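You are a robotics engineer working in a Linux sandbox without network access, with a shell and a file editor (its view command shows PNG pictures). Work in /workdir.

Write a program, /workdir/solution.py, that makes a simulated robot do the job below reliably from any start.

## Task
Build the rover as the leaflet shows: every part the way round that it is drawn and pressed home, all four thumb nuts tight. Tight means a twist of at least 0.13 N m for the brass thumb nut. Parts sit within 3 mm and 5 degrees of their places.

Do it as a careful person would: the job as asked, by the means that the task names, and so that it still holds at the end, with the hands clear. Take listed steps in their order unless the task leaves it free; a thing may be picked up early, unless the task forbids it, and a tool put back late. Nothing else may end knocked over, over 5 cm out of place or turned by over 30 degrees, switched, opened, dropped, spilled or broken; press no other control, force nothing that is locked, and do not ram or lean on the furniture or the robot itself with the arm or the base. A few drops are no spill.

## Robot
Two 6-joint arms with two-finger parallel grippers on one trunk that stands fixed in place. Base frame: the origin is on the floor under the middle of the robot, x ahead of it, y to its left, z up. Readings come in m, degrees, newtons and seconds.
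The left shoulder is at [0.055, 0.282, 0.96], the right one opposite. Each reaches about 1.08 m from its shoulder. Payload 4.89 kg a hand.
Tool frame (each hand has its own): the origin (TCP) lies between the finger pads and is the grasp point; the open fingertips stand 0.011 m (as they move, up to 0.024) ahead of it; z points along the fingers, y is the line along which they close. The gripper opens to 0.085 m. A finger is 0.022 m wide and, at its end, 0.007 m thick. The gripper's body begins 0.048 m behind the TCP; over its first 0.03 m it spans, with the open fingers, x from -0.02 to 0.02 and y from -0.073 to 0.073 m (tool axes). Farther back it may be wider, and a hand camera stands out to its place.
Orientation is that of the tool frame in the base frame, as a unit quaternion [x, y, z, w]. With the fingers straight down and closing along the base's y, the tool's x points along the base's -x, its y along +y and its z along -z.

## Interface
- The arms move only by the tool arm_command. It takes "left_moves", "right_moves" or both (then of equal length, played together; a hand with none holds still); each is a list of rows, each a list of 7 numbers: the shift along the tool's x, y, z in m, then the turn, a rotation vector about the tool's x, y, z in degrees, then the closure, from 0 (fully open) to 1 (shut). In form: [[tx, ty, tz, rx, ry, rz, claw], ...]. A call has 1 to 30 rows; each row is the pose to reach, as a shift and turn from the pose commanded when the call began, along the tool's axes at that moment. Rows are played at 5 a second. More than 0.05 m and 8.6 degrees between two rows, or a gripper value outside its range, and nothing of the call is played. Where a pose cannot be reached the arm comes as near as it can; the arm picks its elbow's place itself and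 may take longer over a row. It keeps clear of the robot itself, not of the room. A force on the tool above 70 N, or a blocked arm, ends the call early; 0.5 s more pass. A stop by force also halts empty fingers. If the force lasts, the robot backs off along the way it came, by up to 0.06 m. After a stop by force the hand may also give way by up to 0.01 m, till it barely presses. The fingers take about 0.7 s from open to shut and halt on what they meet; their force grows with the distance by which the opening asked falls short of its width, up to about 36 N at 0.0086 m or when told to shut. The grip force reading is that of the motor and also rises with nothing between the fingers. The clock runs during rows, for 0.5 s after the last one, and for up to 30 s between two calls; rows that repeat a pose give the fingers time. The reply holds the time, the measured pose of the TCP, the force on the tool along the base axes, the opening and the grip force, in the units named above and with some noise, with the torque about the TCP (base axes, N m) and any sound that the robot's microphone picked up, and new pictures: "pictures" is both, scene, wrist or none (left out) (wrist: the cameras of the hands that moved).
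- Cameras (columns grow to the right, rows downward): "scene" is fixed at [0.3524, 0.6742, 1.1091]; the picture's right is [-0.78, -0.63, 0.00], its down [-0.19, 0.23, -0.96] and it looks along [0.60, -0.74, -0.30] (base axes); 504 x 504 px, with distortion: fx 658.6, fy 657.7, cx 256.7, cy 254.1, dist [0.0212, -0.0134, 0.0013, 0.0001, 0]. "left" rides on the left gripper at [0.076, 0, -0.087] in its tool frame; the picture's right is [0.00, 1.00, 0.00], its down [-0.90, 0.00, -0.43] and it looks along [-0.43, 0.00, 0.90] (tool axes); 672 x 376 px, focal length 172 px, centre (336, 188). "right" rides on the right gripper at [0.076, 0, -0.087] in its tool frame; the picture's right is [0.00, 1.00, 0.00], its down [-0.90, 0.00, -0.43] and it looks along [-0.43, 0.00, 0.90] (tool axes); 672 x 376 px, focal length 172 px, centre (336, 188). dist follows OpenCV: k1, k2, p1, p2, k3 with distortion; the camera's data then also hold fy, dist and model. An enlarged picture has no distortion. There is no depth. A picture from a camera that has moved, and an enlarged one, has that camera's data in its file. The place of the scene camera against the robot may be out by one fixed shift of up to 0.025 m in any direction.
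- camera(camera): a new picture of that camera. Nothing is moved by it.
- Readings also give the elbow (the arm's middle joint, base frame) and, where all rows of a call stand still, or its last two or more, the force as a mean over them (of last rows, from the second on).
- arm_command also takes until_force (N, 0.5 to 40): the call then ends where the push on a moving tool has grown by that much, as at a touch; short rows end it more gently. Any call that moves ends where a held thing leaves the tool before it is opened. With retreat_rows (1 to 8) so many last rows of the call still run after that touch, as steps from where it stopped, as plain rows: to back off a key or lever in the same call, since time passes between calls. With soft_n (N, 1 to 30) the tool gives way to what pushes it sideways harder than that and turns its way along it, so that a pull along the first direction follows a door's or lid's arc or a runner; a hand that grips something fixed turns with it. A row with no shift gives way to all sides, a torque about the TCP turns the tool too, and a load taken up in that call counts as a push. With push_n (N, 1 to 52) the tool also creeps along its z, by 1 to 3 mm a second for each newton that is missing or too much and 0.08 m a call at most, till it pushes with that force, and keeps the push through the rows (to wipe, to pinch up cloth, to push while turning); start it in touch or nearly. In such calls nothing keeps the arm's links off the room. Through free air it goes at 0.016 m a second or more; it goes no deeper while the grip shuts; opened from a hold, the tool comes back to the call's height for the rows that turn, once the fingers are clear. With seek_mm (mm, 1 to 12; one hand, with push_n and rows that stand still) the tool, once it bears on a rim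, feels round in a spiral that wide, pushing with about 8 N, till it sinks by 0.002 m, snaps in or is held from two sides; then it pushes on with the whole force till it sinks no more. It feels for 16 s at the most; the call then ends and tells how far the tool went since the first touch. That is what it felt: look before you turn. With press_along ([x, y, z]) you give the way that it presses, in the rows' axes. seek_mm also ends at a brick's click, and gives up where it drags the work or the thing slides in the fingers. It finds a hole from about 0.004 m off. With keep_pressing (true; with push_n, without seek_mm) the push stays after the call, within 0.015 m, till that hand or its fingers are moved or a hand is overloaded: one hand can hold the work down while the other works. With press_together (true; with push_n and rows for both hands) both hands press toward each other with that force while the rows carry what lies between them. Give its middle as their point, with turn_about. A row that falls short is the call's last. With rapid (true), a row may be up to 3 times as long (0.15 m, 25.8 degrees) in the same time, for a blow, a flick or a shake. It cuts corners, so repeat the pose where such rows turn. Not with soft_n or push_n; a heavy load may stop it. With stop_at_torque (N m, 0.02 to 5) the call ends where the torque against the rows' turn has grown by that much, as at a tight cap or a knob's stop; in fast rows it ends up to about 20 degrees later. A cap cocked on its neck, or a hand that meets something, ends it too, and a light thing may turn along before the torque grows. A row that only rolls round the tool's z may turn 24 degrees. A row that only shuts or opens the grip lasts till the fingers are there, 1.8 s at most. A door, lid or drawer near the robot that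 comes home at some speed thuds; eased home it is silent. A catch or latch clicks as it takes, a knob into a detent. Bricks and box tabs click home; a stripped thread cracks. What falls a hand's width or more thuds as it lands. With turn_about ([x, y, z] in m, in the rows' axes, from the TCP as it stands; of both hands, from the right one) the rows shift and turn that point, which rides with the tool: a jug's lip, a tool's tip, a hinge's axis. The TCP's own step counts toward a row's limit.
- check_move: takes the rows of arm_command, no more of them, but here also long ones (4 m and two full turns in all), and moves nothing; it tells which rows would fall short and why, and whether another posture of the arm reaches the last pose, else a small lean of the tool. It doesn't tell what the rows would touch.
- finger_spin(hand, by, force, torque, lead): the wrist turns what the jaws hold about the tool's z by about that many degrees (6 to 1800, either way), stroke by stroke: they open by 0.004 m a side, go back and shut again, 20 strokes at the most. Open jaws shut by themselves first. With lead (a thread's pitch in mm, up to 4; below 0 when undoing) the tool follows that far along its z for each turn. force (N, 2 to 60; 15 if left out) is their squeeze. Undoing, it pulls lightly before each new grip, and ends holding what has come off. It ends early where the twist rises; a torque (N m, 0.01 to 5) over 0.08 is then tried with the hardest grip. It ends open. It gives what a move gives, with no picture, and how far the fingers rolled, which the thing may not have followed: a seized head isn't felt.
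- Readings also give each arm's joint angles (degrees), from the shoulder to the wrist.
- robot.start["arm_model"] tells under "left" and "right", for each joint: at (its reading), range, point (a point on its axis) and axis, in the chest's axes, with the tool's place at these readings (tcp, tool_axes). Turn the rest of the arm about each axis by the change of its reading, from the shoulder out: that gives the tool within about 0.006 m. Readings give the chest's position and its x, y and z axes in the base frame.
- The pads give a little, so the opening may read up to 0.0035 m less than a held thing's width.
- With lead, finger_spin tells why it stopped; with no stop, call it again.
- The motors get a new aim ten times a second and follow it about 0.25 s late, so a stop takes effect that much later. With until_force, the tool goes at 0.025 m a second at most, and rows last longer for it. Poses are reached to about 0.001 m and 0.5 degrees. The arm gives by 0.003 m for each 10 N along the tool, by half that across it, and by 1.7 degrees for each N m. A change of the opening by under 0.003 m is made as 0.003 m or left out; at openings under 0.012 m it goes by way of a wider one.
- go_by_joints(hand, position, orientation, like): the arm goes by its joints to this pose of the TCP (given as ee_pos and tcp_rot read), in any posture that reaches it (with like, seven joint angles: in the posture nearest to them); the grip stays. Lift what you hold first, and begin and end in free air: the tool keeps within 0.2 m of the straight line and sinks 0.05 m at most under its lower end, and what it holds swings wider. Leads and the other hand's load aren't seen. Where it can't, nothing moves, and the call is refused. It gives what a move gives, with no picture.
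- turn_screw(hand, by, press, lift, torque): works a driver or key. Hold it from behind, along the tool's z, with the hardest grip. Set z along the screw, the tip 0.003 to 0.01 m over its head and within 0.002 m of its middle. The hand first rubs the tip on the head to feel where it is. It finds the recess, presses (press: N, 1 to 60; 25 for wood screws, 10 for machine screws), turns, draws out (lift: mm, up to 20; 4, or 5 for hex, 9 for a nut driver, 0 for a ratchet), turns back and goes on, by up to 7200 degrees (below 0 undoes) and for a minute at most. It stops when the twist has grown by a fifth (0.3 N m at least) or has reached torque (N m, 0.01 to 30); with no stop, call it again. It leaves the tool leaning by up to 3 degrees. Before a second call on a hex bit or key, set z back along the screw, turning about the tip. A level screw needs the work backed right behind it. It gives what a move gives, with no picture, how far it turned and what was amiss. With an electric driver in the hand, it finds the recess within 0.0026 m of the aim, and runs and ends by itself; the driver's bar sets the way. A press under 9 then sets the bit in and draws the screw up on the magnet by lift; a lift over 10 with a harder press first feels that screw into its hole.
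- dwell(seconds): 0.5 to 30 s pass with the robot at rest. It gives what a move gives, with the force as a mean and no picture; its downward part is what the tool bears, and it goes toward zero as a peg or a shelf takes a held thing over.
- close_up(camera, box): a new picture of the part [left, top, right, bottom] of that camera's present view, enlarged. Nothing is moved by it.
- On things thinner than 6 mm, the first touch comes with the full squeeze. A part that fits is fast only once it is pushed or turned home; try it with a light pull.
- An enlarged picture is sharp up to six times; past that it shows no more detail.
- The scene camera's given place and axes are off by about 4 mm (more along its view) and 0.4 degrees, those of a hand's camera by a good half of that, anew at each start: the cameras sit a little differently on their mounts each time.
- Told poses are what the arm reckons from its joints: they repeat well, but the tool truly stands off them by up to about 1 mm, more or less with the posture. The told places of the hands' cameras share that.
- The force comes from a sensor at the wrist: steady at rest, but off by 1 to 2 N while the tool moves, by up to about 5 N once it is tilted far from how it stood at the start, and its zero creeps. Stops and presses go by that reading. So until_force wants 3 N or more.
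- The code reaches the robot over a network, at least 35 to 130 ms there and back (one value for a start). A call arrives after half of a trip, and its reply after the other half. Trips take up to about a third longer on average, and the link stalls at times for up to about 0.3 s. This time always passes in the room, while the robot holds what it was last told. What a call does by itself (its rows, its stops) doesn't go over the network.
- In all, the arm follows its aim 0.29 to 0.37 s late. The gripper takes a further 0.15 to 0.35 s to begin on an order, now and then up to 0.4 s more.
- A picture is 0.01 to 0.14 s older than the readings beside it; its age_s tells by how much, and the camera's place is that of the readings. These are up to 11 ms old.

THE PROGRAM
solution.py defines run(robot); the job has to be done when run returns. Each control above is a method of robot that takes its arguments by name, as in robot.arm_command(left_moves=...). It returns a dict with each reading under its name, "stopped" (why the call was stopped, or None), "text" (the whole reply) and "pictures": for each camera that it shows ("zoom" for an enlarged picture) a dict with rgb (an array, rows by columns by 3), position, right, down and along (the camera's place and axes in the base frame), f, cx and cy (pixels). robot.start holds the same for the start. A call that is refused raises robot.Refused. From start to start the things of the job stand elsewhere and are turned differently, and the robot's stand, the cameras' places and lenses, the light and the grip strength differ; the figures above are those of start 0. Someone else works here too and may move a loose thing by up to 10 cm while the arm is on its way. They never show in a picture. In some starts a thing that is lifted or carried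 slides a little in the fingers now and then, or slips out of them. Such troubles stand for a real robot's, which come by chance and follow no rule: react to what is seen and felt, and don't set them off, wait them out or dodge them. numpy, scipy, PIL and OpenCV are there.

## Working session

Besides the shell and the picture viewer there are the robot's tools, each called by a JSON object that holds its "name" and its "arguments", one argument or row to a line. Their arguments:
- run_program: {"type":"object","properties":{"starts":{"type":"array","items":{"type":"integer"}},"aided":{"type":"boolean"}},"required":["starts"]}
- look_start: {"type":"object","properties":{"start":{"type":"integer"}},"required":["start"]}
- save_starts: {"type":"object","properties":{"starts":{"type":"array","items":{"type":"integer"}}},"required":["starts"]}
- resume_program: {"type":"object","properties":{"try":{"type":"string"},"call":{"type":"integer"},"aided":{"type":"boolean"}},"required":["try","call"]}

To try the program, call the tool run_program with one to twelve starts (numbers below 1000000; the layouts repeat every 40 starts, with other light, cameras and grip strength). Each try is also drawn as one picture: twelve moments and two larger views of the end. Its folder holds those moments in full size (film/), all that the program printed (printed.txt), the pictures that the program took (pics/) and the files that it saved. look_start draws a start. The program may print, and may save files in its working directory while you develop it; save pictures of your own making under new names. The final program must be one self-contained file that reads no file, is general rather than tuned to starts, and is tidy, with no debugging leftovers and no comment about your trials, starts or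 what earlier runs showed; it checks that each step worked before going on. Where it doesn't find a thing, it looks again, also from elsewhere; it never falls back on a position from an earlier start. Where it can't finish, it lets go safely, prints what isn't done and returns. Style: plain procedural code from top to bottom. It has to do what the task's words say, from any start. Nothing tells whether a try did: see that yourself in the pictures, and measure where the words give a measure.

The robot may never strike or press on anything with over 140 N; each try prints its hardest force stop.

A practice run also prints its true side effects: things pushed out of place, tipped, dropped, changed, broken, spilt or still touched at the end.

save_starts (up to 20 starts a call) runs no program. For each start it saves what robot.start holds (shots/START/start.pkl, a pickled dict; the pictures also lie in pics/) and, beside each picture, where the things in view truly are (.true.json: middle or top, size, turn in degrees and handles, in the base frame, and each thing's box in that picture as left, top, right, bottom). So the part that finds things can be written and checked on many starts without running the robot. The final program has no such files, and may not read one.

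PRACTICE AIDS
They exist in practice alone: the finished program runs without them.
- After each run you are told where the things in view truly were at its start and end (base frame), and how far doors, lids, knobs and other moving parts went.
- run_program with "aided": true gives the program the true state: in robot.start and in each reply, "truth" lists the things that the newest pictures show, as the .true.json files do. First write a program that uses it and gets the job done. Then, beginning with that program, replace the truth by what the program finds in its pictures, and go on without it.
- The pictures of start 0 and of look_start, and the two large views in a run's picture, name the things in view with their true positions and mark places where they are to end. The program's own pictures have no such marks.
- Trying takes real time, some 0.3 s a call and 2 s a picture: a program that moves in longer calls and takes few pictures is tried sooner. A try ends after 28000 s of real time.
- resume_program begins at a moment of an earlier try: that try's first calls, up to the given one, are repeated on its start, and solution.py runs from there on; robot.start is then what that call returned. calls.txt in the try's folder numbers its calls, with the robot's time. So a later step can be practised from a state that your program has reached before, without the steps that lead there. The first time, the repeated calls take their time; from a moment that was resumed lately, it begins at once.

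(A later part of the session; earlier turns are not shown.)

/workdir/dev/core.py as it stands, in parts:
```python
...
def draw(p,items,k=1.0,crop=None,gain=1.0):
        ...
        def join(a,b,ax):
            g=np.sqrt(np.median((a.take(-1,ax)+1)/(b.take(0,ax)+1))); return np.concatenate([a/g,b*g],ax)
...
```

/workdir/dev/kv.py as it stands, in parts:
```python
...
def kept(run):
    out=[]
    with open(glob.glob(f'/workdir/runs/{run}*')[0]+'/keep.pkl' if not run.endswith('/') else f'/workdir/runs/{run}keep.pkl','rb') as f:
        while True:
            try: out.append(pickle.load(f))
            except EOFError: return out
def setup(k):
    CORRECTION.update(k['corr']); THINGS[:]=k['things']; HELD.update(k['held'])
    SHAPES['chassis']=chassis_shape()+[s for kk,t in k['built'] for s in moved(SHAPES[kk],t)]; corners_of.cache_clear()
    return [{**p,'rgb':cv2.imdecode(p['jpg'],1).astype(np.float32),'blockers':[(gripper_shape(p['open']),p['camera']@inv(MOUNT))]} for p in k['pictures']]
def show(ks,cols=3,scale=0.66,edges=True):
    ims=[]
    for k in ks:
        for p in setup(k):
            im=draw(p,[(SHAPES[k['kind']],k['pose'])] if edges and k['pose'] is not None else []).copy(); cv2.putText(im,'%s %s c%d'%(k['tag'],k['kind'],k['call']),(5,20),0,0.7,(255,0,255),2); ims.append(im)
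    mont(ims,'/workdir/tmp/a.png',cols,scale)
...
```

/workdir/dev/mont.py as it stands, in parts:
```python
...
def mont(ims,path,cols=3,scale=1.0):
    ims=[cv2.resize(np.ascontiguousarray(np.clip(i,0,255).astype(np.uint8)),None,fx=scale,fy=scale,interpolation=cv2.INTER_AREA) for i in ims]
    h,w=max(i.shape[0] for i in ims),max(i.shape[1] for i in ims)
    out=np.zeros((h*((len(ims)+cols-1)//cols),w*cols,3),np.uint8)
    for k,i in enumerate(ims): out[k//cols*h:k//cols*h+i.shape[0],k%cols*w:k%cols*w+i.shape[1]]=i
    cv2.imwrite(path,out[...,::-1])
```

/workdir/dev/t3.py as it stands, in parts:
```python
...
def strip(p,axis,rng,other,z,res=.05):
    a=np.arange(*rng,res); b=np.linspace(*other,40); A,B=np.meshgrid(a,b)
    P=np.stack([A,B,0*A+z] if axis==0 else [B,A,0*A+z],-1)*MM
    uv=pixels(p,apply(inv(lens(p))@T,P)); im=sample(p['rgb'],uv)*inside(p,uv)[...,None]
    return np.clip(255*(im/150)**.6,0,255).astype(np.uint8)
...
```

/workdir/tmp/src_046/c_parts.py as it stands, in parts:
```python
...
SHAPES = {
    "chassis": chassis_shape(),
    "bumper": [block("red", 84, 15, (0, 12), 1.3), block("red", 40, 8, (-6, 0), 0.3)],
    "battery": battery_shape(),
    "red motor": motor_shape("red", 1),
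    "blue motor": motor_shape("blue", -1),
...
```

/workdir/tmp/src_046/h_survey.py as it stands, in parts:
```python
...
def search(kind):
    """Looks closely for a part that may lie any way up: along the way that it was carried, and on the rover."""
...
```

```bash
cd /workdir && grep -n "" runs/046_start112/log.txt | sed -n 76,135p | cut -c1-200; echo ======; grep -n "" runs/046_start95/log.txt | grep -A45 "examine lamp" | cut -c1-190 | sed 's/stops so far: 1, the hardest at 70 N/S/' | head -75
```

```text
76: 243 c142 holding [ 0.4 -0.3  4.5] [ 0.1 -0.4 -0.6]
77: 243 c142 easiest right 0.9166666666666666 2.7493065043384695
78: 246 c144 rover [775.8  46.2 739.8] [-179.8   -0.     0.1] 0.48
79: 249 c145   >  {'right_moves': 6, 'until_force': 8} F[0.0, -0.1, 0.3] T[0.02, 0.01, 0.01] o0.0 
80: 251 c146   >  {'right_moves': 10, 'push_n': 42} F[-15.1, -7.3, 43.6] T[-0.07, 0.22, 0.04] o0.0 
81: 251 c146 pushed [ -0.2  -0.2 -11.7] [0.1 0.  0. ] [-14.6  -7.1  43.7] [-2.5 -0.2 22.4]
82: 254 c147   >  {'right_moves': 10, 'push_n': 44} F[-3.6, 1.8, 42.7] T[-0.02, 0.11, 0.04] o0.0 
83: 254 c147 pushed [ -0.4  -0.3 -11.7] [ 0.1  0.3 -0.5] [-3.1  2.  42.8] [-3.1 -0.8 23.2]
84: 257 c148   >  {'right_moves': 10, 'push_n': 44} F[-3.4, -0.5, 44.8] T[-0.08, 0.16, 0.04] o0.0 
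85: 257 c148 pushed [ -0.4  -0.3 -11.7] [ 0.1  0.2 -0.7] [-2.9 -0.3 44.9] [-3.1 -0.1 23.2]
86: 259 c149   >  {'right_moves': 10, 'push_n': 44} F[-0.5, 0.5, 44.2] T[-0.04, 0.05, 0.05] o0.0 
87: 265 c152 steadying left room 70 tilt 32 [ 3.13 25.01]
88: 273 c155   >  {'left_moves': 5, 'until_force': 5} F[0.6, -1.0, 0.3] T[0.1, -0.04, -0.06] o0.0 stopped in row 5
89: 274 c156   >  {'left_moves': 6, 'push_n': 24, 'keep_pressing': True} F[-7.1, -2.4, 24.3] T[-0.11, -0.06, -0.07] o0.0 
90: 274 c156 holding [0.8 0.2 5.2] [-0.2 -0.3 -0.5]
91: 274 c156 easiest right 0.9166666666666666 2.7509811374103803
92: 277 c158 rover [776.5  46.  739.8] [179.8   0.    0. ] 0.49
93: 280 c159   >  {'right_moves': 6, 'until_force': 8} F[-0.8, -0.2, -0.5] T[0.04, -0.1, 0.0] o0.0 
94: 282 c160   >  {'right_moves': 10, 'push_n': 42} F[-12.4, -5.5, 42.8] T[-0.16, 0.21, 0.04] o0.0 
95: 282 c160 pushed [  0.5   0.2 -11.6] [ 0.4 -0.1 -0.3] [-12.   -5.2  42.9] [-1.7 -2.9 22.6]
96: 285 c161   >  {'right_moves': 10, 'push_n': 44} F[-3.0, 0.3, 42.7] T[-0.12, 0.12, 0.05] o0.0 
97: 285 c161 pushed [  0.3   0.1 -11.6] [ 0.3  0.2 -0.7] [-2.6  0.6 42.8] [-2.1 -2.6 23.1]
98: 288 c162   >  {'right_moves': 10, 'push_n': 44} F[-3.5, -2.4, 44.6] T[-0.15, 0.11, 0.04] o0.0 
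99: 288 c162 pushed [  0.3   0.1 -11.6] [ 0.4 -0.  -0.8] [-3.1 -2.1 44.7] [-1.8 -3.  23. ]
100: 290 c163   >  {'right_moves': 10, 'push_n': 44} F[-0.4, 1.3, 44.1] T[-0.14, 0.05, 0.02] o0.0 
101: 296 c166 steadying left room 70 tilt 32 [ 3.14 25.03]
102: 304 c169   >  {'left_moves': 5, 'until_force': 5} F[-0.1, -0.3, 0.7] T[0.04, -0.02, -0.05] o0.0 stopped in row 5
103: 305 c170   >  {'left_moves': 6, 'push_n': 24, 'keep_pressing': True} F[-7.7, -0.1, 24.6] T[-0.02, -0.03, -0.06] o0.0 
104: 305 c170 holding [-0.1  0.6  5.2] [-0.3 -0.4 -0.5]
105: 305 c170 easiest right 0.9166666666666666 2.750759235041899
106: 308 c172 rover [776.8  46.3 739.8] [179.9   0.    0.1] 0.48
107: 310 c173   >  {'right_moves': 6, 'until_force': 8} F[-0.3, 0.2, -0.1] T[-0.02, -0.06, -0.01] o0.0 
108: 313 c174   >  {'right_moves': 10, 'push_n': 42} F[-11.8, -5.8, 42.5] T[-0.18, 0.32, -0.02] o0.0 
109: 313 c174 pushed [  0.5   0.2 -11.7] [-0.1  0.  -0.6] [-11.2  -6.2  42.8] [-2.6 -0.1 23. ]
110: 316 c175   >  {'right_moves': 10, 'push_n': 44} F[-2.4, 0.4, 42.7] T[-0.18, 0.16, 0.0] o0.0 
111: 316 c175 pushed [  0.3   0.1 -11.7] [-0.1  0.2 -1. ] [-1.8  0.  43. ] [-3.2 -0.4 23.2]
112: 318 c176   >  {'right_moves': 10, 'push_n': 44} F[-3.2, 0.1, 43.8] T[-0.17, 0.13, -0.01] o0.0 
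113: 318 c176 pushed [  0.3   0.1 -11.7] [-0.1  0.2 -1. ] [-2.6 -0.3 44.1] [-2.9 -0.4 23.3]
114: 321 c177   >  {'right_moves': 10, 'push_n': 44} F[-0.4, 1.2, 43.5] T[-0.18, 0.1, -0.02] o0.0 
115: 327 c181 rover [776.6  46.3 739.8] [179.7  -0.1   0.1] 0.28
116: 327 c182 seated [-0.   0.4 -3.4] [ 0.1 -0.5  0.3] 0.05 []
117: 327 c182 TROUBLE the bumper is not home
118: 327 c182 === MARK trouble cpu 54 real 824
119: 336 c209 rover in stock [777.3  44.4 740. ] [-180.    0.    0.] [0.49 0.49]
120: 336 c209 stock tan 42 lea 42 whi 30 cha 100 dec 39 whe 69 whe 49 red 55 boa 36 sen 51 lam 41 nut 50 nut 49 nut 47 nut 46 spa 45 spa 42 spa 41 blu 65 bum 62 spa 39 | doubtful
121: 354 c214 in seat? bumper [4.1 0.1 5.5] [-0.5 10.2 -9.5] 0.19
122: 361 c219 relief [0.55 0.56]
123: 361 c219 examine bumper [777.  -65.3 742.4] [ 6.2  9.  -0.6] -> [776.3 -67.9 751.8] [-173.5    0.   180. ] [0.55 0.58]
124: 361 c219 TROUBLE the bumper cannot be brought to its seat from where it lay
125: 361 c219 === MARK trouble cpu 72 real 929
126: 376 c246 rover in stock [776.7  43.4 740. ] [180.   0.   0.] [0.48 0.48]
127: 376 c246 stock tan 42 lea 42 whi 30 cha 100 dec 33 whe 57 whe 46 red 55 boa 34 sen 54 lam 49 nut 52 nut 48 nut 46 nut 49 spa 44 spa 40 spa 45 blu 65 bum 61 spa 36 | doubtful
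128: 388 c251 in seat? bumper [ 4.4 -0.1  7.1] [ 0.3 12.8 -9.3] 0.23
129: 396 c256 relief [0.49 0.54]
130: 396 c256 examine bumper [776.2 -66.5 752.9] [-173.7    3.5 -179.2] -> [776.3 -68.2 751.6] [-173.6    0.   180. ] [0.61 0.61]
131: 396 c256 TROUBLE the bumper cannot be brought to its seat from where it lay
132: 396 c256 === MARK trouble cpu 82 real 1028
133: 409 c283 rover in stock [777.3  44.1 740. ] [179.9   0.    0. ] [0.52 0.52]
134: 409 c283 stock tan 42 lea 42 whi 30 cha 100 dec 49 whe 57 whe 30 red 62 boa 40 sen 52 lam 39 nut 46 nut 47 nut 45 nut 48 spa 45 spa 47 spa 42 blu 49 bum 52 spa 36 | doubtful
135: 421 c288 in seat? bumper [ 4.1 -2.   7.3] [-2.   1.7 -9.4] 0.20
======
499:1238 c651 examine lamp [1037.8 -288.9  749.2] [-20.6  83.7 145.3] -> [1037.5 -289.2  749.9] [-48.6  84.7 172.9] [0.62]
500:1238 c651 plan right 31.0 None tilts [25, 30] [-0.  19.7  1.5] [-90.   0.  60.]
501:1242 c653 pick lamp right width 17.8 26.8 last look [ 0.   0.1 -0.2] [-0.  0.  0.] 0.57
502:1245 c654   >  {'right_moves': 8, 'until_force': 6} F[-0.5, -2.2, 0.0] T[0.31, -0.11, 0.11] o27.5 
503:1246 c655 gripped [-0.3 -0.7  0.2] [-0.   0.  -0.1] 17.6
504:1252 c658 hold lamp [-0.3  0.4 -0.1] [-0.2 -0.1 -0.1] 0.25 slid [-0.1  0.4 -0.4] [-0.2 -0.1  0. ] 0.25
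505:1254 c659   >  {'right_moves': 9, 'until_force': 8} F[-0.6, -0.4, 2.4] T[-0.05, 0.02, 0.05] o17.6 
506:1254 c659 put down [-0.2  0.1  0.2] [-0.  0.  0.]
507:1262 c665 examine lamp [ 864.3 -374.4  749.1] [-94.1  89.9  94. ] -> [ 863.7 -375.5  749.7] [ 166.5   85.4 -166. ] [0.6]
508:1262 c665 plan right 15.9 None tilts [4, 0] [-0.  20.8  6. ] [ 90.   0. -90.]
509:1266 c667 pick lamp right width 17.8 31.8 last look [-0.  -0.2 -0.1] [-0.  0.  0.] 0.56
510:1268 c668   >  {'right_moves': 8, 'until_force': 6} F[-0.1, -1.3, 0.3] T[0.15, -0.02, 0.02] o31.2 
511:1269 c669 gripped [ 0.2 -0.  -0.4] [ 0.3 -0.5  0. ] 17.9
512:1274 c672 hold lamp [-0.2  0.3  0. ] [ 0.  -0.  -0.5] 0.39 slid [-0.5  0.3  0.4] [-0.  -0.  -0.8] 0.41
513:1277 c673   >  {'right_moves': 9, 'until_force': 8} F[0.0, -1.1, 1.9] T[0.12, 0.03, 0.02] o17.9 
514:1277 c673 put down [ 0.3 -0.1 -0.1] [-0.  0.  0.]
515:1284 c679 examine lamp [ 872.  -381.8  748.9] [  46.4   89.7 -136.7] -> [ 871.  -382.6  749.5] [118.1  84.5 151.9] [0.61]
516:1284 c679 plan right 7.8 0 tilts [50, 45] [-0.  15.8 21.8] [  90.    0. -135.]
517:1288 c681 pick lamp right width 17.8 31.8 last look [-0.4  0.2 -0.2] [-0.  0.  0.] 0.38
518:1290 c682   >  {'right_moves': 8, 'until_force': 6} F[-2.6, -3.4, 1.8] T[0.35, -0.26, 0.37] o32.0 
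519:1291 c683 gripped [ 0.9 -0.6  0.9] [-0.1 -0.2 -0.1] 16.799999999999997
520:1292 c684 === MARK held cpu 147 real 3848
521:1299 c686 hold lamp [-0.2  1.   0. ] [-0.1 -0.   1.1] 0.15 slid [-7.  -0.6  2.7] [-0.   0.  -7.3] 0.19
522:1299 c687 rover [833.7  21.9 739.9] [176.4   0.    0. ] 0.53
523:1302 c689 hold lamp [ 0.3 -0.   0. ] [0.1 0.1 0.6] 0.30 slid [ 0.1 -0.   1. ] [0. 0. 2.] 0.29
524:1302 c690 rover [833.3  21.9 740.1] [176.2  -0.   -0. ] 0.49
525:1302 c690 lined up [ 0.02 -0.4  11.73]
526:1305 c691   >  {'right_moves': 5, 'until_force': 12} F[-1.7, -2.3, 8.6] T[0.22, -0.11, 0.0] o16.8 
527:1305 c691 went in [-0.15 -0.41  3.93] [-1.7, -2.3, 8.6]
528:1322 c692   >  {'right_moves': 6, 'push_n': 10, 'seek_mm': 3} F[-1.7, -2.9, 10.8] T[0.28, -0.12, -0.03] o16.3 the right tool went since the first touch: [0.0005, 0.002, -0.0055]
529:1322 c692 sought [-1.01 -2.15 -1.8 ] [-1.7, -2.9, 10.8]
530:1324 c693   >  {'right_moves': 8, 'push_n': 35} F[-7.1, -7.1, 35.0] T[0.66, -0.06, -0.05] o16.3 
531:1324 c693 pressed at [ -2.2 -54.3  75.3] [  89.4    1.1 -126.6]
532:1326 c694   >  {'right_moves': 4, 'push_n': 2} F[0.2, -4.0, 3.8] T[0.17, -0.26, -0.15] o16.3 
533:1326 c694 pressed [-2.12 -1.85 -5.61] [0.2, -4.0, 3.8]
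534:1329 c696 easiest left 0.9166666666666666 2.7454568991686576
535:1334 c699 rover [829.1  35.6 740.4] [173.6   0.1  -0.2] 0.41
536:1340 c700   >  {'left_moves': 8, 'until_force': 8} F[-0.2, -0.7, 1.2] T[0.1, -0.01, 0.01] o0.0 
537:1343 c701   >  {'left_moves': 10, 'push_n': 42} F[1.4, 2.5, 41.0] T[-0.21, 0.15, 0.01] o0.0 heard: pop
538:1343 c701 pushed [  5.1   0.8 -13.7] [-0.  -0.7 -1.5] [ 1.7  2.5 40. ] [ 0.1 -1.4 -0.4]
539:1345 c702   >  {'left_moves': 10, 'push_n': 44} F[-1.1, 0.3, 47.5] T[-0.36, 0.08, -0.01] o0.0 
540:1345 c702 pushed [  5.3   0.8 -13.8] [-0.  -0.9 -1.3] [-0.8  0.3 46.5] [ 0.2 -1.3 -0.4]
541:1348 c703   >  {'left_moves': 10, 'push_n': 44} F[0.1, -0.5, 44.5] T[-0.2, 0.22, 0.01] o0.0 
542:1348 c703 pushed [  5.3   0.8 -13.8] [-0.  -0.9 -1.2] [ 0.4 -0.5 43.5] [ 0.1 -1.3 -0.1]
543:1351 c704   >  {'left_moves': 10, 'push_n': 44} F[-1.0, 0.0, 43.5] T[-0.25, 0.31, -0.02] o0.0 
544:1352 c705 easiest left 0.9166666666666666 0.9883734020569219
545:1354 c707 rover [828.3  33.  740.8] [174.5   0.1  -0.2] 0.29
546:1359 c708   >  {'left_moves': 7, 'until_force': 8} F[0.1, -0.9, 1.3] T[0.13, 0.01, 0.02] o0.0 
547:1362 c709   >  {'left_moves': 10, 'push_n': 42} F[0.2, -0.1, 41.2] T[-0.17, -0.04, 0.1] o0.0 
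548:1362 c709 pushed [  4.1  -0.6 -10.4] [-0.3 -0.7 -1.4] [-0.1  0.1 40.9] [ 0.3 -1.1 -0.2]
549:1364 c710   >  {'left_moves': 10, 'push_n': 44} F[0.0, -0.5, 2.4] T[0.11, -0.01, 0.01] o0.0 S | stopped in row 6: the force on the tool passed its limi
550:1364 c710 pushed [  6.3   0.7 -13.7] [-0.3 -0.8 -1.3] [-0.3 -0.3  2.1] [-0.1 -1.3 -0.2]
551:1366 c711   >  {'left_moves': 10, 'push_n': 44} F[-8.6, 4.1, 44.5] T[-0.04, 0.5, -0.05] o0.0 S
552:1366 c711 pushed [  6.9   1.  -27.5] [-0.3 -1.1 -1.5] [-8.9  4.3 44.2] [ 0.2 -1.4 -0.1]
553:1369 c712   >  {'left_moves': 10, 'push_n': 44} F[2.6, -0.9, 42.7] T[-0.07, 0.36, 0.0] o0.0 S
554:1370 c713   >  {'left_moves': 4} F[0.0, -0.5, 0.5] T[0.07, 0.0, 0.0] o0.0 S
555:1370 c713 easiest left 0.9166666666666666 0.9538548140341563
556:1372 c714   >  {'left_moves': 3, 'rapid': True} F[0.4, -0.8, 0.5] T[0.13, 0.06, -0.02] o0.0 S
557:1372 c715 rover [823.7  22.4 739.7] [173.6  -0.    0. ] 0.14
558:1372 c715 TROUBLE the rover is not where it was
559:1372 c715 === MARK trouble cpu 160 real 4171
560:1378 c716   >  {'left_moves': 8, 'right_moves': 8, 'rapid': True} F[0.6, 0.5, 0.8] T[-0.07, 0.11, -0.03] o85.1 F[0.2, -1.1, 0.1] T[0.13, 0.02, 0.01] o84.8 stops so far: 1, the hardest at
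--
574:1421 c757 examine lamp [826.3  90.1 799.5] [ 57.4  74.2 -50.8] -> [826.1  89.9 799.6] [ 61.1  72.8 -54.6] [0.58]
575:1421 c757 plan right 9.2 18 tilts [35, 45] [-0.  20.  17.5] [  90.    0. -135.]
576:1425 c758   >  {'left_moves': 9, 'rapid': True} F[-0.3, -1.2, 1.0] T[0.18, -0.04, 0.01] o85.1 S
577:1428 c759   >  {'right_moves': 11, 'rapid': True} F[0.2, -1.8, 0.7] T[0.13, -0.04, 0.03] o32.3 S
578:1428 c760 pick lamp right width 17.8 31.8 last look [-0.1  0.7  0. ] [-0.  0.  0.] 0.50
579:1430 c761   >  {'right_moves': 8, 'until_force': 6} F[0.0, -1.8, 0.7] T[0.14, -0.06, 0.01] o32.3 S
580:1432 c762   >  {'right_moves': 1} F[0.4, -1.6, 0.7] T[0.16, -0.04, 0.02] o17.6 S
581:1432 c762 gripped [-0.   0.3  0.3] [-0.1 -0.1 -0.4] 17.6
582:1433 c763   >  {'right_moves': 3} F[0.1, -1.4, 0.0] T[0.13, -0.05, -0.01] o17.6 S
583:1433 c763 === MARK held cpu 179 real 4297
584:1436 c764   >  {'right_moves': 11, 'rapid': True} F[-1.8, -3.1, 0.4] T[0.34, -0.2, 0.36] o17.6 S
585:1436 c765 hold lamp [0.3 0.3 0.2] [-0.  -0.   0.3] 0.25 slid [-1.2  0.3 -1.4] [-0.  -0.  -5.6] 0.33
```

```bash
cd /workdir/dev && python - <<'EOF'
from kv import *
K=kept('046_start112/')
ks=[k for k in K if k['call'] in (130,133,134,138,144)]
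K2=kept('046_start106/'); ks+=[k for k in K2 if k['call'] in (604,607)]
K3=kept('046_start95/'); ks+=[k for k in K3 if k['call'] in (690,699)]
show(ks,3,0.75,edges=False)
EOF
grep -n "heard" /workdir/runs/046_start95/log.txt | tail -4 | cut -c1-200; sed -n 128,140p /workdir/runs/046_start112/calls.txt | cut -c1-260
```

```text
453:1129 c595   >  {'right_moves': 8, 'push_n': 35} F[-8.7, -5.1, 33.3] T[0.38, 0.24, 0.1] o41.9 heard: snap
492:1226 c642   >  {'right_moves': 10, 'push_n': 42} F[-8.3, -5.6, 41.3] T[0.09, 0.35, 0.12] o0.0 heard: snap
537:1343 c701   >  {'left_moves': 10, 'push_n': 42} F[1.4, 2.5, 41.0] T[-0.21, 0.15, 0.01] o0.0 heard: pop
595:1466 c772   >  {'right_moves': 8, 'push_n': 35} F[-6.2, -5.1, 36.1] T[0.21, -0.29, 0.35] o17.3 heard: snap | stops so far: 1, the hardest at 70 N
128 221.8 s arm_command
129 225.5 s arm_command
130 225.5 s close_up
131 225.8 s close_up
132 227.4 s arm_command
133 227.5 s close_up
134 227.8 s close_up
135 229.7 s arm_command
136 231.7 s arm_command
137 233.1 s arm_command
138 233.2 s close_up
139 236.3 s arm_command
140 239.2 s arm_command
```

View /workdir/tmp/a.png

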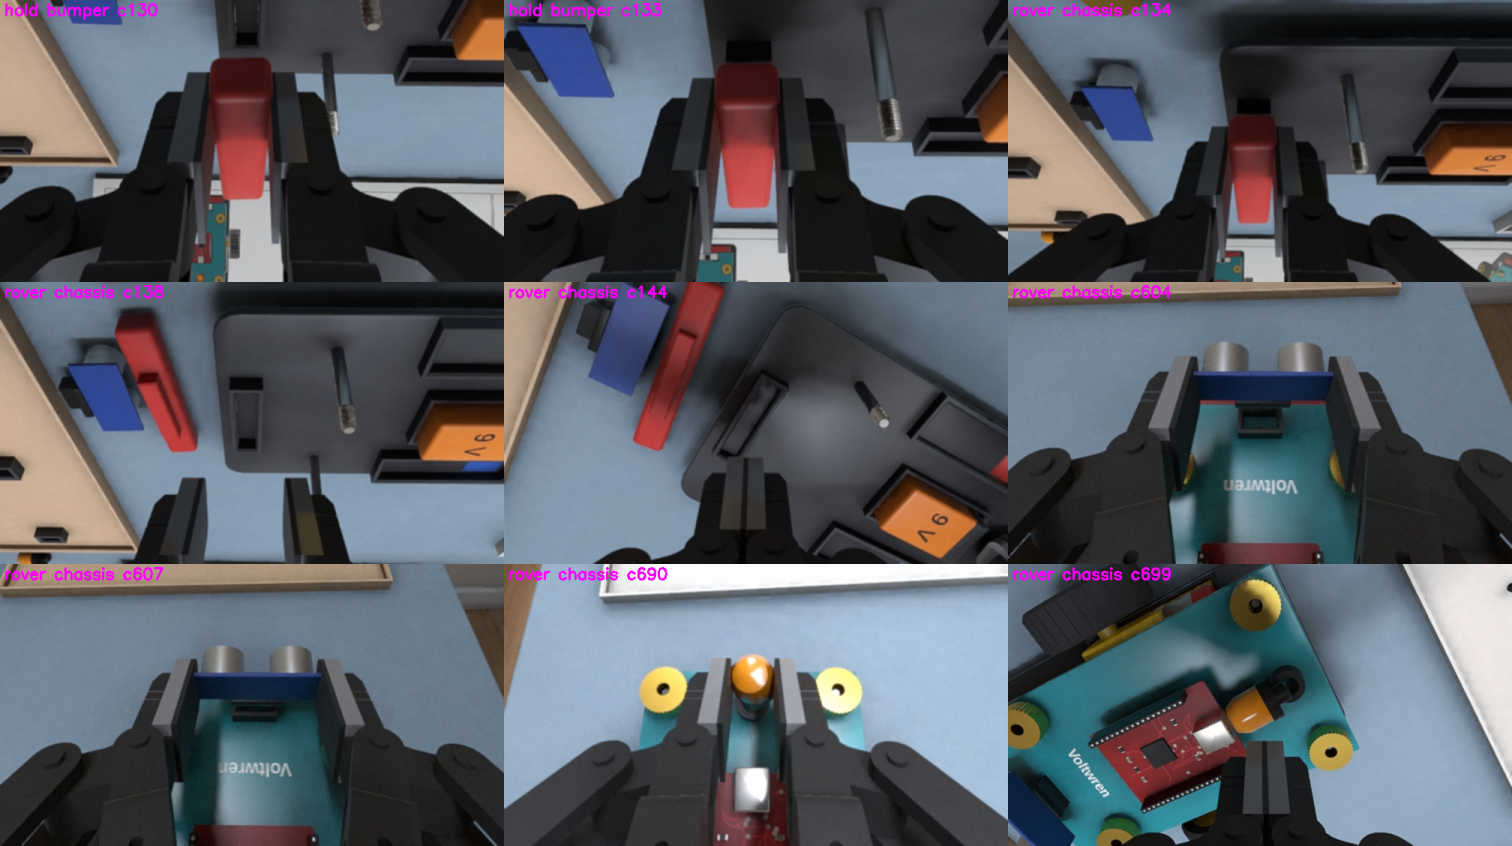

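```bash
cd /workdir; grep -c "pop" runs/04[0146]*/log.txt | grep -v ":0"; python - <<'EOF'
import glob,re
for kind in ('bumper','lamp','sensor'):
    print('==',kind)
    for f in sorted(glob.glob('/workdir/runs/04[0146]*/log.txt')):
        L=open(f).read().split('\n'); cur=None; out=[]
        for l in L:
            m=re.search(r'plan \w+ \S+ (\S+) tilts (\[.*?\]) (\[.*?\])',l)
            if m: plan=m
            m=re.search(r' pick (\w+)',l)
            if m: cur=m.group(1)
            if cur==kind:
                m=re.search(r'went in \[.*?(\S+) *\] \[.*, (.*)\]',l)
                if m: out.append('t%s %s in%s F%s'%(plan.group(2).split(',')[1][:-1].strip(),'/'.join('%.0f'%float(v) for v in plan.group(3)[1:-1].split()),m.group(1),m.group(2)))
                m=re.search(r'sought \[.*?(\S+) *\] ',l)
                if m: out.append('sk'+m.group(1))
                m=re.search(r' pressed \[.*?(\S+) *\] ',l)
                if m and kind=='lamp': out.append('pr'+m.group(1))
                if 'heard: snap' in l: out.append('SNAP' if "push_n': 35" in l else 'snap')
                if 'TROUBLE' in l: out.append('TRBL')
        print(f.split('/')[-2][9:],' '.join(out),end=' | ')
    print()
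EOF
```

```text
runs/046_start113/log.txt:2
runs/046_start131/log.txt:2
runs/046_start95/log.txt:1
== bumper
160 t30 42/0/22 in0.6 F3.7 snap | 187 t0 -0/0/28 in0.73 F1.9 snap | 41 t30 36/0/23 in-0.28 F-0.3 snap | 76 t15 -0/0/29 in1.48 F4.1 snap | 43 t0 -0/0/28 in0.76 F3.1 snap | 49 t30 36/0/23 in0.54 F3.5 snap | 51 t0 -0/0/28 in1.1 F4.2 | 53 t0 -0/0/28 in0.55 F2.0 snap | 59 t30 36/0/23 in1.38 F4.4 snap | 63 t0 -0/0/28 in0.48 F2.0 snap | 64 t30 36/0/23 in0.03 F0.7 snap | 79 TRBL TRBL TRBL TRBL TRBL TRBL TRBL TRBL TRBL TRBL | 42 t0 -0/0/28 in1.3 F4.7 snap | 44 t0 -0/0/28 in0.29 F2.7 snap | 45 t0 -0/0/28 in0.11 F2.2 snap | 46 t0 -0/0/28 in1.32 F4.5 snap | 48 t30 36/0/23 in1.67 F5.8 snap | 50 TRBL t30 36/0/23 in0.01 F0.7 snap | 56 t0 -0/0/28 in0.74 F2.5 snap | 60 t30 36/0/23 in1.74 F5.2 snap | 61 t30 36/0/23 in0.61 F1.1 snap | 62 t30 36/0/23 in2.56 F4.4 TRBL t0 -0/0/27 in0.87 F2.3 snap | 68 t0 -0/0/28 in0.25 F2.8 snap | 69 TRBL t30 -37/0/25 in2.43 F6.0 snap | 106 t45 40/0/20 in2.57 F1.9 snap | 111 TRBL t30 37/0/25 in0.09 F0.9 snap | 112 t30 36/0/23 in2.17 F4.6 TRBL TRBL TRBL TRBL TRBL TRBL TRBL TRBL TRBL TRBL | 113 t30 36/0/23 in1.43 F2.1 snap | 114 t30 36/0/23 in1.53 F5.3 snap | 115 TRBL TRBL TRBL t60 -43/0/16 in0.75 F5.4 snap | 131 t0 -0/0/28 in0.67 F1.0 snap | 133 t0 -0/0/28 in0.57 F0.4 snap | 92 t30 36/0/23 in2.66 F5.1 TRBL t0 -0/0/27 in-0.16 F2.8 snap | 94 t30 36/0/23 in-1.12 F1.0 snap | 95 t30 36/0/23 in1.25 F3.1 snap | 98 t30 36/0/23 in0.76 F3.7 snap | 
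== lamp
160 t45 0/-20/18 in0.26 F4.2 pr0.51 snap | 187  | 41 t45 -0/16/22 in1.13 F6.3 SNAP pr-0.01 | 76 t45 -0/16/22 in0.83 F1.4 SNAP pr-0.35 | 43 t45 0/-16/22 in0.5 F3.5 SNAP pr-1.12 | 49 t45 -0/16/22 in0.83 F4.5 SNAP pr-0.45 | 51 t45 0/-16/22 in0.38 F3.8 SNAP pr-0.67 | 53 t45 0/-16/22 in1. F3.7 SNAP pr-0.4 | 59 t45 0/-20/18 in1. F2.6 pr0.52 snap | 63 t45 0/-20/18 in0.96 F2.6 SNAP pr-0.52 | 64 t45 0/-20/18 in0.92 F2.6 SNAP pr-0.69 | 79  | 42 TRBL t15 -0/6/28 in0.62 F3.6 SNAP pr-0.97 | 44 t60 0/-18/16 in5.9 F0.9 sk1.15 SNAP pr-0.45 | 45 t45 0/-20/18 in0.04 F2.9 pr0.11 snap | 46 TRBL t45 0/-20/18 in1.27 F2.8 SNAP pr-0.49 | 48 t45 -0/16/22 in0.85 F1.8 SNAP pr-4.02 | 50 t45 -0/16/22 in0.75 F2.9 SNAP pr-3.61 | 56 t45 -0/16/22 in0.78 F1.1 SNAP pr-0.49 | 60 t45 -0/16/22 in0.57 F2.8 SNAP pr-3.07 | 61 t45 0/-16/22 in2.33 F7.3 SNAP pr0.99 | 62 t45 0/-16/22 in4.89 F10.9 sk0.47 SNAP pr-0.61 | 68 t45 0/-20/18 in0.78 F4.5 SNAP pr-0.78 | 69 t60 0/-19/17 in0.45 F1.1 SNAP pr-3.43 | 106 t45 0/-20/18 in0.82 F1.9 SNAP pr-1.02 | 111 t45 -0/16/22 in1.35 F4.2 SNAP pr-0.02 | 112  | 113 t45 -0/16/22 in-0.78 F0.6 SNAP pr-2.22 | 114 t45 -0/16/22 in1.63 F4.9 SNAP pr0.69 | 115 t45 -0/16/22 in0.62 F3.9 SNAP pr-0.67 | 131 t45 0/-20/18 in0.77 F4.2 SNAP pr0.57 snap | 133 t45 0/-16/22 in0.44 F2.7 SNAP pr-2.05 | 92 t45 0/-16/22 in3.6 F6.7 sk-1.62 SNAP pr-2.99 | 94 t45 -0/16/22 in6.66 F2.5 sk1.86 SNAP pr0.09 | 95 t45 -0/16/22 in3.93 F8.6 sk-1.8 pr-5.61 TRBL t45 -0/20/18 in4.96 F8.1 sk1.46 SNAP pr0.07 | 98 t45 0/-20/18 in0.68 F6.7 SNAP pr-0.81 | 
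== sensor
160 t30 0/-18/28 in1.15 F4.2 snap | 187  | 41 t30 0/-13/31 in1.76 F7.1 snap | 76 t30 0/-18/28 in1.56 F2.8 snap | 43 t45 0/-17/28 in1.97 F7.3 snap | 49 t30 0/-13/31 in1.52 F3.8 snap | 51 t30 0/-13/31 in1.52 F5.8 snap | 53 t45 0/-16/27 in1.47 F4.7 snap | 59 TRBL t15 0/-8/33 in1.22 F5.3 snap | 63 t30 0/-18/28 in1.4 F4.7 snap | 64 TRBL t30 0/-18/28 in1.36 F2.5 snap | 79  | 42 t45 0/-17/28 in1.84 F5.4 snap | 44 t45 0/-17/28 in1.24 F2.7 snap | 45 t45 0/-17/28 in1.5 F4.1 snap | 46 t30 0/-18/28 in1.3 F6.7 snap | 48 t30 0/-13/31 in5.11 F12.1 sk0.8 snap | 50 t30 0/-18/28 in1.18 F2.1 snap | 56 TRBL TRBL TRBL t45 0/-17/28 in5.8 F0.2 sk1.24 snap | 60 t45 0/-17/28 in5.94 F0.7 sk1.33 snap | 61 t45 0/-17/28 in6.07 F1.0 sk1.1 snap | 62 t45 0/-17/28 in5.82 F12.6 sk1.26 snap | 68 TRBL t30 0/-18/28 in1.79 F6.2 snap | 69 t30 0/-13/31 in1.75 F3.2 snap | 106 TRBL t15 0/-14/30 in1.44 F3.5 snap | 111 t45 0/-17/28 in1.45 F5.9 snap | 112  | 113 TRBL t30 0/-13/31 in1.43 F5.0 snap | 114 t30 0/-13/31 in1.41 F4.0 snap | 115 t60 0/-20/24 in0.7 F4.0 snap | 131 t60 0/-20/24 in1.44 F4.4 snap | 133 t15 0/-8/32 in2.17 F4.9 snap | 92 t60 0/-20/24 in1.42 F3.7 snap | 94 t45 0/-17/28 in1.59 F4.2 snap | 95 t30 0/-13/31 in5.83 F1.0 sk1.75 snap | 98 t30 0/-13/31 in1.71 F7.4 snap | 
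```

```bash
cd /workdir/dev && python - <<'EOF'
from kv import *
K=kept('046_start95/')
ims=[]
for k in K:
    if k['call'] in (681,686,689):
        p=setup(k)[0]
        for key in ('prior','slid','pose'):
            if key in k and not (key=='pose' and 'slid' in k):
                im=draw(p,[(SHAPES[k['kind']],k[key])]).copy(); cv2.putText(im,'%s %s c%d'%(k['tag'],key,k['call']),(5,20),0,0.7,(255,0,255),2); ims.append(im)
        if k['call']==686: ims.append(draw(p,[]).copy())
mont(ims,'/workdir/tmp/a.png',3,0.75)
EOF
```

```text
(no output)
```

View /workdir/tmp/a.png

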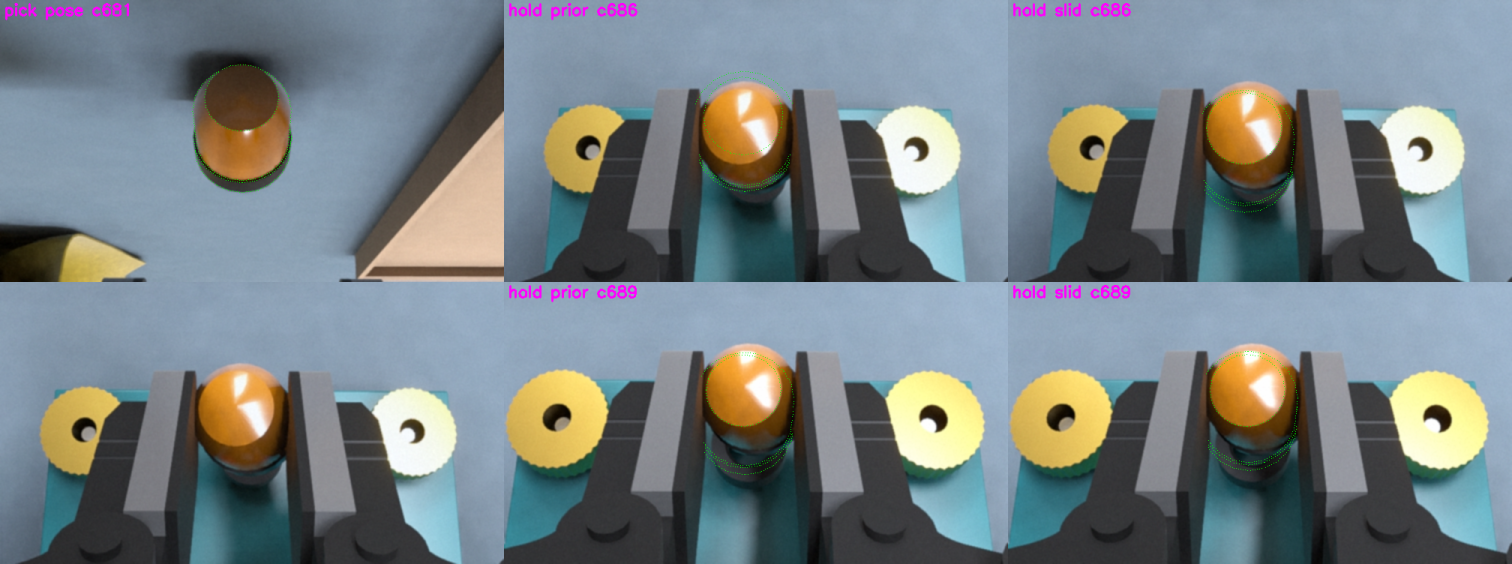

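```bash
cd /workdir && for s in 113 131; do echo == $s; grep -n -B3 -A3 "pop" runs/046_start$s/log.txt | cut -c1-170 | head -24; done; python - <<'EOF'
import glob,re
from collections import Counter
n=Counter()
for f in sorted(glob.glob('/workdir/runs/04[0146]*/log.txt')):
    for l in open(f):
        m=re.search(r'c(\d+) hold (.*?) \[(.*?)\] \[(.*?)\] (\S+) slid \[(.*?)\] \[(.*?)\] (\S+)',l)
        if m:
            a,b=float(m.group(5)),float(m.group(8)); n[m.group(2)]+=1
            d=[float(v) for v in m.group(6).split()]; r=[float(v) for v in m.group(7).split()]
            if b>1.1*a+0.02 and (m.group(2) in('lamp','sensor','bumper') or b<0.4): print(f.split('/')[-2][9:],m.group(1),m.group(2),a,b,'%.1f %.1f r%.0f'%(d[0],d[2],r[2]),end=' | ')
print(n)
EOF
```

```text
== 113
111- 290 c176 sought [-0.73  0.19  0.46] [-0.2, 2.9, 8.4]
112- 292 c177   >  {'right_moves': 8, 'push_n': 35} F[-3.9, 4.0, 34.6] T[-0.46, 0.24, 0.04] o19.2 heard: snap
113- 292 c177 pressed at [-41.2 -13.1  48.8] [-89.3  -0.4 163.4]
114: 293 c178   >  {'right_moves': 4, 'push_n': 2} F[0.7, 2.5, 3.8] T[-0.09, -0.11, -0.02] o19.2 heard: pop
115- 293 c178 pressed [-0.1   0.98  0.52] [0.7, 2.5, 3.8]
116- 296 c180 easiest left 0.9166666666666666 3.459307669851616
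117- 302 c183 rover [826.4  16.1 740.2] [-179.4   -0.    -0.2] 0.23
--
121- 309 c185 pushed [ 0.9 -0.  -0.2] [-0.  -0.1 -0.4] [-7.6  2.8 42.7] [-0.8  0.8 -0.5]
122- 309 c185 pushed [ 0.9 -0.  -0.2] [-0.  -0.1 -0.4] [-7.6  2.8 42.7] [-0.8  0.8 -0.5]
123- 310 c187 rover [826.6  16.  740.4] [-179.5   -0.1   -0.2] 0.23
124: 310 c188 seated [-0.2 -0.4 -0.8] [-0.2 -0.2 -0.5] 0.74 ['snap', 'pop', 'snap']
125- 310 c188 === MARK blue cpu 59 real 800
126- 316 c192 examine wheel [807.1 226.7 772.1] [ -68.6   89.3 -111.2] -> [807.1 226.  772.7] [176.9  90.    3.3] [0.67]
127- 316 c192 plan left 3.3 36 tilts [0, 0] [-0.  14.9  6. ] [ 90.   0. -90.]
== 131
471-1101 c585 went in [ 0.34 -0.53  0.77] [-0.5, 1.0, 4.2]
472-1103 c586   >  {'right_moves': 8, 'push_n': 35} F[-5.0, 0.2, 35.3] T[-0.02, 0.22, 0.01] o17.6 heard: snap
473-1103 c586 pressed at [  0.2 -92.8  71.5] [ 89.9  -0.3 133.7]
474:1104 c587   >  {'right_moves': 4, 'push_n': 2} F[0.3, 0.2, 5.6] T[-0.16, -0.06, -0.1] o17.6 heard: pop
475-1104 c587 pressed [ 0.5  -0.42  0.57] [0.3, 0.2, 5.6]
476-1108 c589 easiest right 0.9166666666666666 1.0868141134639444
477-1110 c591 rover [746.6  33.  740.1] [-1.9  0.3  0. ] 0.27
--
481-1117 c593 pushed [ 1.4 -0.2  1. ] [-0.1  0.1 -0.4] [-7.3 -3.1 41.4] [-0.4  0.2 -0.7]
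482-1117 c593 pushed [ 1.4 -0.2  1. ] [-0.1  0.1 -0.4] [-7.3 -3.1 41.4] [-0.4  0.2 -0.7]
483-1119 c595 rover [746.9  32.9 740. ] [-1.8  0.4 -0.1] 0.32
484:1119 c596 seated [ 0.  -0.2 -1.7] [ 0.   0.1 -0.2] 0.22 ['snap', 'pop', 'snap']
485-1119 c596 === MARK lamp cpu 154 real 3624
486-1124 c597 END cpu 154 real 3631
43 138 bumper 0.61 0.82 -0.3 3.1 r-1 | 51 143 bumper 0.48 0.75 8.5 2.3 r1 | 51 325 spacer 0.26 0.32 0.7 -1.7 r-1 | 51 650 lamp 0.37 0.45 -0.1 1.0 r2 | 48 579 sensor 0.46 0.57 -1.2 1.6 r-1 | 56 734 sensor 0.57 0.65 -0.7 2.0 r2 | 61 628 sensor 0.46 0.58 -1.2 2.7 r2 | 62 141 bumper 0.42 0.65 -0.6 4.0 r2 | 62 664 sensor 0.54 0.65 -1.0 2.0 r2 | 106 685 lamp 0.47 0.55 0.2 0.5 r2 | 111 639 sensor 0.51 0.62 -1.2 2.2 r1 | 112 130 bumper 0.34 0.78 0.0 3.4 r-0 | 113 765 lamp 0.24 0.29 -0.4 0.6 r1 | 113 768 lamp 0.21 0.26 -0.6 1.3 r2 | 114 105 bumper 0.67 0.79 0.0 2.4 r1 | 92 117 bumper 0.67 0.76 -1.3 2.7 r-1 | 92 758 lamp 0.19 0.24 -1.2 3.1 r3 | 95 686 lamp 0.15 0.19 -7.0 2.7 r-7 | 95 765 lamp 0.25 0.33 -1.2 -1.4 r-6 | Counter({'nut': 181, 'spacer': 137, 'wheel': 136, 'sensor': 101, 'bumper': 99, 'lamp': 84, 'blue motor': 77, 'battery': 73, 'red motor': 68, 'chassis': 36, 'deck': 35, 'board': 34})
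```

```bash
cd /workdir && for r in 046_start92 044_start62; do echo == $r; grep -n "" runs/$r/log.txt | grep -B34 -A6 "TROUBLE the bumper rests" | grep -v " > \|steadying\|easiest\|holding\|stock" | cut -c1-175; done
```

```text
== 046_start92
44: 152 c97 gripped [ 0.  -0.5  0. ] [-0.3 -0.1  0.1] 18.5
45: 157 c100 hold bumper [0.5 0.9 0. ] [ 0.7 -0.6 -0.2] 0.63 slid [ 0.8  0.9 -0.3] [ 0.6 -0.6 -1.2] 0.64
47: 160 c101 put down [-0.7  0.1  0.2] [-0.  0.  0.]
48: 167 c107 examine bumper [ 890.6 -234.6  787.2] [150.   -0.1  89.9] -> [ 890.5 -234.5  786. ] [151.6   0.   90. ] [0.54]
49: 167 c107 plan right 6.5 0 tilts [60, 30] [35.7  0.  22.8] [-180.    0.  150.]
50: 173 c109 pick bumper right width 15 29 last look [-0.3 -0.8 -0.2] [-0.  0.  0.] 0.67
52: 176 c111 gripped [ 0.1 -0.1 -0.4] [-0.  -0.4 -0.1] 14.9
53: 178 c112 === MARK held cpu 47 real 460
54: 182 c114 hold bumper [0.5 0.4 0.1] [0.3 0.2 0.3] 0.77 slid [-1.1  0.3  2.3] [ 0.1  0.1 -0.3] 0.79
55: 182 c115 rover [799.3  27.8 739.9] [-180.     0.     0.1] 0.47
56: 184 c117 hold bumper [0.2 0.5 0. ] [ 0.1  0.1 -0.8] 0.67 slid [-1.3  0.3  2.7] [ 0.1  0.1 -0.8] 0.76
57: 184 c118 rover [799.6  28.1 740.2] [179.9  -0.    0.2] 0.43
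58: 184 c118 lined up [-2.89 -0.32  9.24]
60: 187 c119 went in [-0.59  0.92  2.66] [-1.9, -4.5, 5.1]
61: 187 c119 pressed [-0.59  0.92  2.66] [-1.9, -4.5, 5.1]
62: 191 c122 rover [799.7  27.9 740. ] [180.    0.1   0.1] 0.49
68: 203 c128 rover [799.9  28.3 739.8] [180.   -0.    0.1] 0.40
71: 209 c130 pushed [ 1.3 -0.2  4.7] [ 0.1 -0.1 -0.3] [-6.3 -3.6 41.4] [-7.3 -0.4 24.5]
73: 212 c131 pushed [ 1.3 -0.3  4.7] [ 0.1  0.1 -0.7] [-1.2 -1.7 43.5] [-7.6 -0.7 24.7]
75: 214 c132 pushed [ 1.3 -0.4  4.7] [ 0.1  0.1 -0.8] [ 1.3  0.4 42.9] [-7.7 -0.6 24.6]
77: 224 c136 TROUBLE the bumper rests on the rim of its socket
78: 224 c136 === MARK trouble cpu 49 real 578
81: 240 c167 relief [0.05 0.06]
82: 240 c167 examine bumper [797.1 -47.  769.1] [179.4   0.1  -5.8] -> [797.1 -48.7 768. ] [179.4   4.3  -5.4] [0.76 0.56]
83: 240 c167 plan right 2.8 0 tilts [7, 0] [-0.   0.  26.9] [-180.    0.  180.]
== 044_start62
59: 192 c138 gripped [ 0.3 -0.2  0.5] [ 0.1 -0.1 -0. ] 18.9
60: 198 c141 hold bumper [-0.3  0.5  0. ] [-0.2 -0.1  0.1] 0.42 slid [-0.6  0.2  4. ] [0.2 0.1 2. ] 0.65
62: 201 c142 put down [-0.7  0.  -2. ] [-0.  0.  0.]
63: 210 c148 examine bumper [ 780.6 -325.3  785. ] [ -0.1  -0.  -89.9] -> [ 780.8 -324.7  785.3] [ -2.6  -0.7 -89.8] [0.52]
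64: 210 c148 plan right 6.4 0 tilts [60, 30] [35.7  0.  22.8] [  -0.    0. -150.]
65: 213 c150 pick bumper right width 15 29 last look [ 1.2 -0.5  0. ] [-0.  0.  0.] 0.66
67: 217 c152 gripped [ 0.4 -0.7 -0.3] [-0.1  0.3  0.1] 15.299999999999999
68: 219 c153 === MARK held cpu 54 real 463
69: 223 c155 hold bumper [-0.1  0.   0. ] [ 0.  -0.  -0.2] 0.82 slid [-2.1  0.  -0.7] [ 0.  -0.  -0.9] 0.85
70: 223 c156 rover [739.7  13.8 739.8] [-119.8    0.1    0.1] 0.56
71: 226 c158 hold bumper [-0.1  0.   0. ] [ 0.1 -0.  -0.1] 0.81 slid [-2.1  0.  -0.3] [ 0.  -0.   0.2] 0.84
72: 226 c159 rover [740.   13.7 740.1] [-119.8    0.     0. ] 0.56
73: 226 c159 lined up [ 0.2   0.34 10.96]
75: 228 c160 went in [0.12 1.73 2.56] [2.4, -2.2, 4.4]
76: 228 c160 pressed [0.12 1.73 2.56] [2.4, -2.2, 4.4]
77: 232 c163 rover [740.   13.5 739.7] [-119.6    0.1    0.1] 0.59
83: 245 c169 rover [740.3  13.5 739.5] [-119.5    0.    -0.1] 0.61
86: 250 c171 pushed [0.4 1.  5.4] [ 0.3 -0.3  0.1] [-6.4 -2.3 41.5] [ 1.6 -0.2 23.4]
88: 253 c172 pushed [0.2 1.1 5.5] [ 0.3 -0.1 -0.3] [-1.2  0.9 42.9] [ 1.7 -0.4 23.6]
90: 256 c173 pushed [0.2 1.2 5.4] [ 0.3 -0.1 -0.3] [-0.7  1.1 43. ] [ 1.3 -0.3 23.6]
92: 264 c177 TROUBLE the bumper rests on the rim of its socket
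93: 264 c177 === MARK trouble cpu 56 real 539
96: 282 c208 examine bumper [807.2 -22.7 769.3] [-118.6    2.5   -1.7] -> [805.9 -25.3 768.2] [-119.1   -2.2   -5.7] [0.72 0.34]
97: 282 c208 plan right 2.8 0 tilts [6, 0] [-0.   0.  26.9] [-180.    0.  180.]
98: 285 c210 pick bumper right width 15 29 last look [-0.2  0.2 -0.4] [-0.  0.  0.] 0.81
```

```bash
cd /workdir/dev && python - <<'EOF'
from kv import *
ims=[]
for run,calls in (('046_start112/',(125,130)),('046_start92/',(112,117)),('044_start62/',(136,141))):
  for k in kept(run):
    if k['call'] in calls:
        p=setup(k)[0]
        for key in ('prior','slid','pose'):
            if key in k and not (key=='pose' and 'slid' in k):
                im=draw(p,[(SHAPES[k['kind']],k[key])]).copy(); cv2.putText(im,'%s %s %s c%d'%(run[4:],k['tag'],key,k['call']),(5,20),0,0.7,(255,0,255),2); ims.append(im[:,136:536])
mont(ims,'/workdir/tmp/a.png',3,1.1)
EOF
```

```text
(no output)
```

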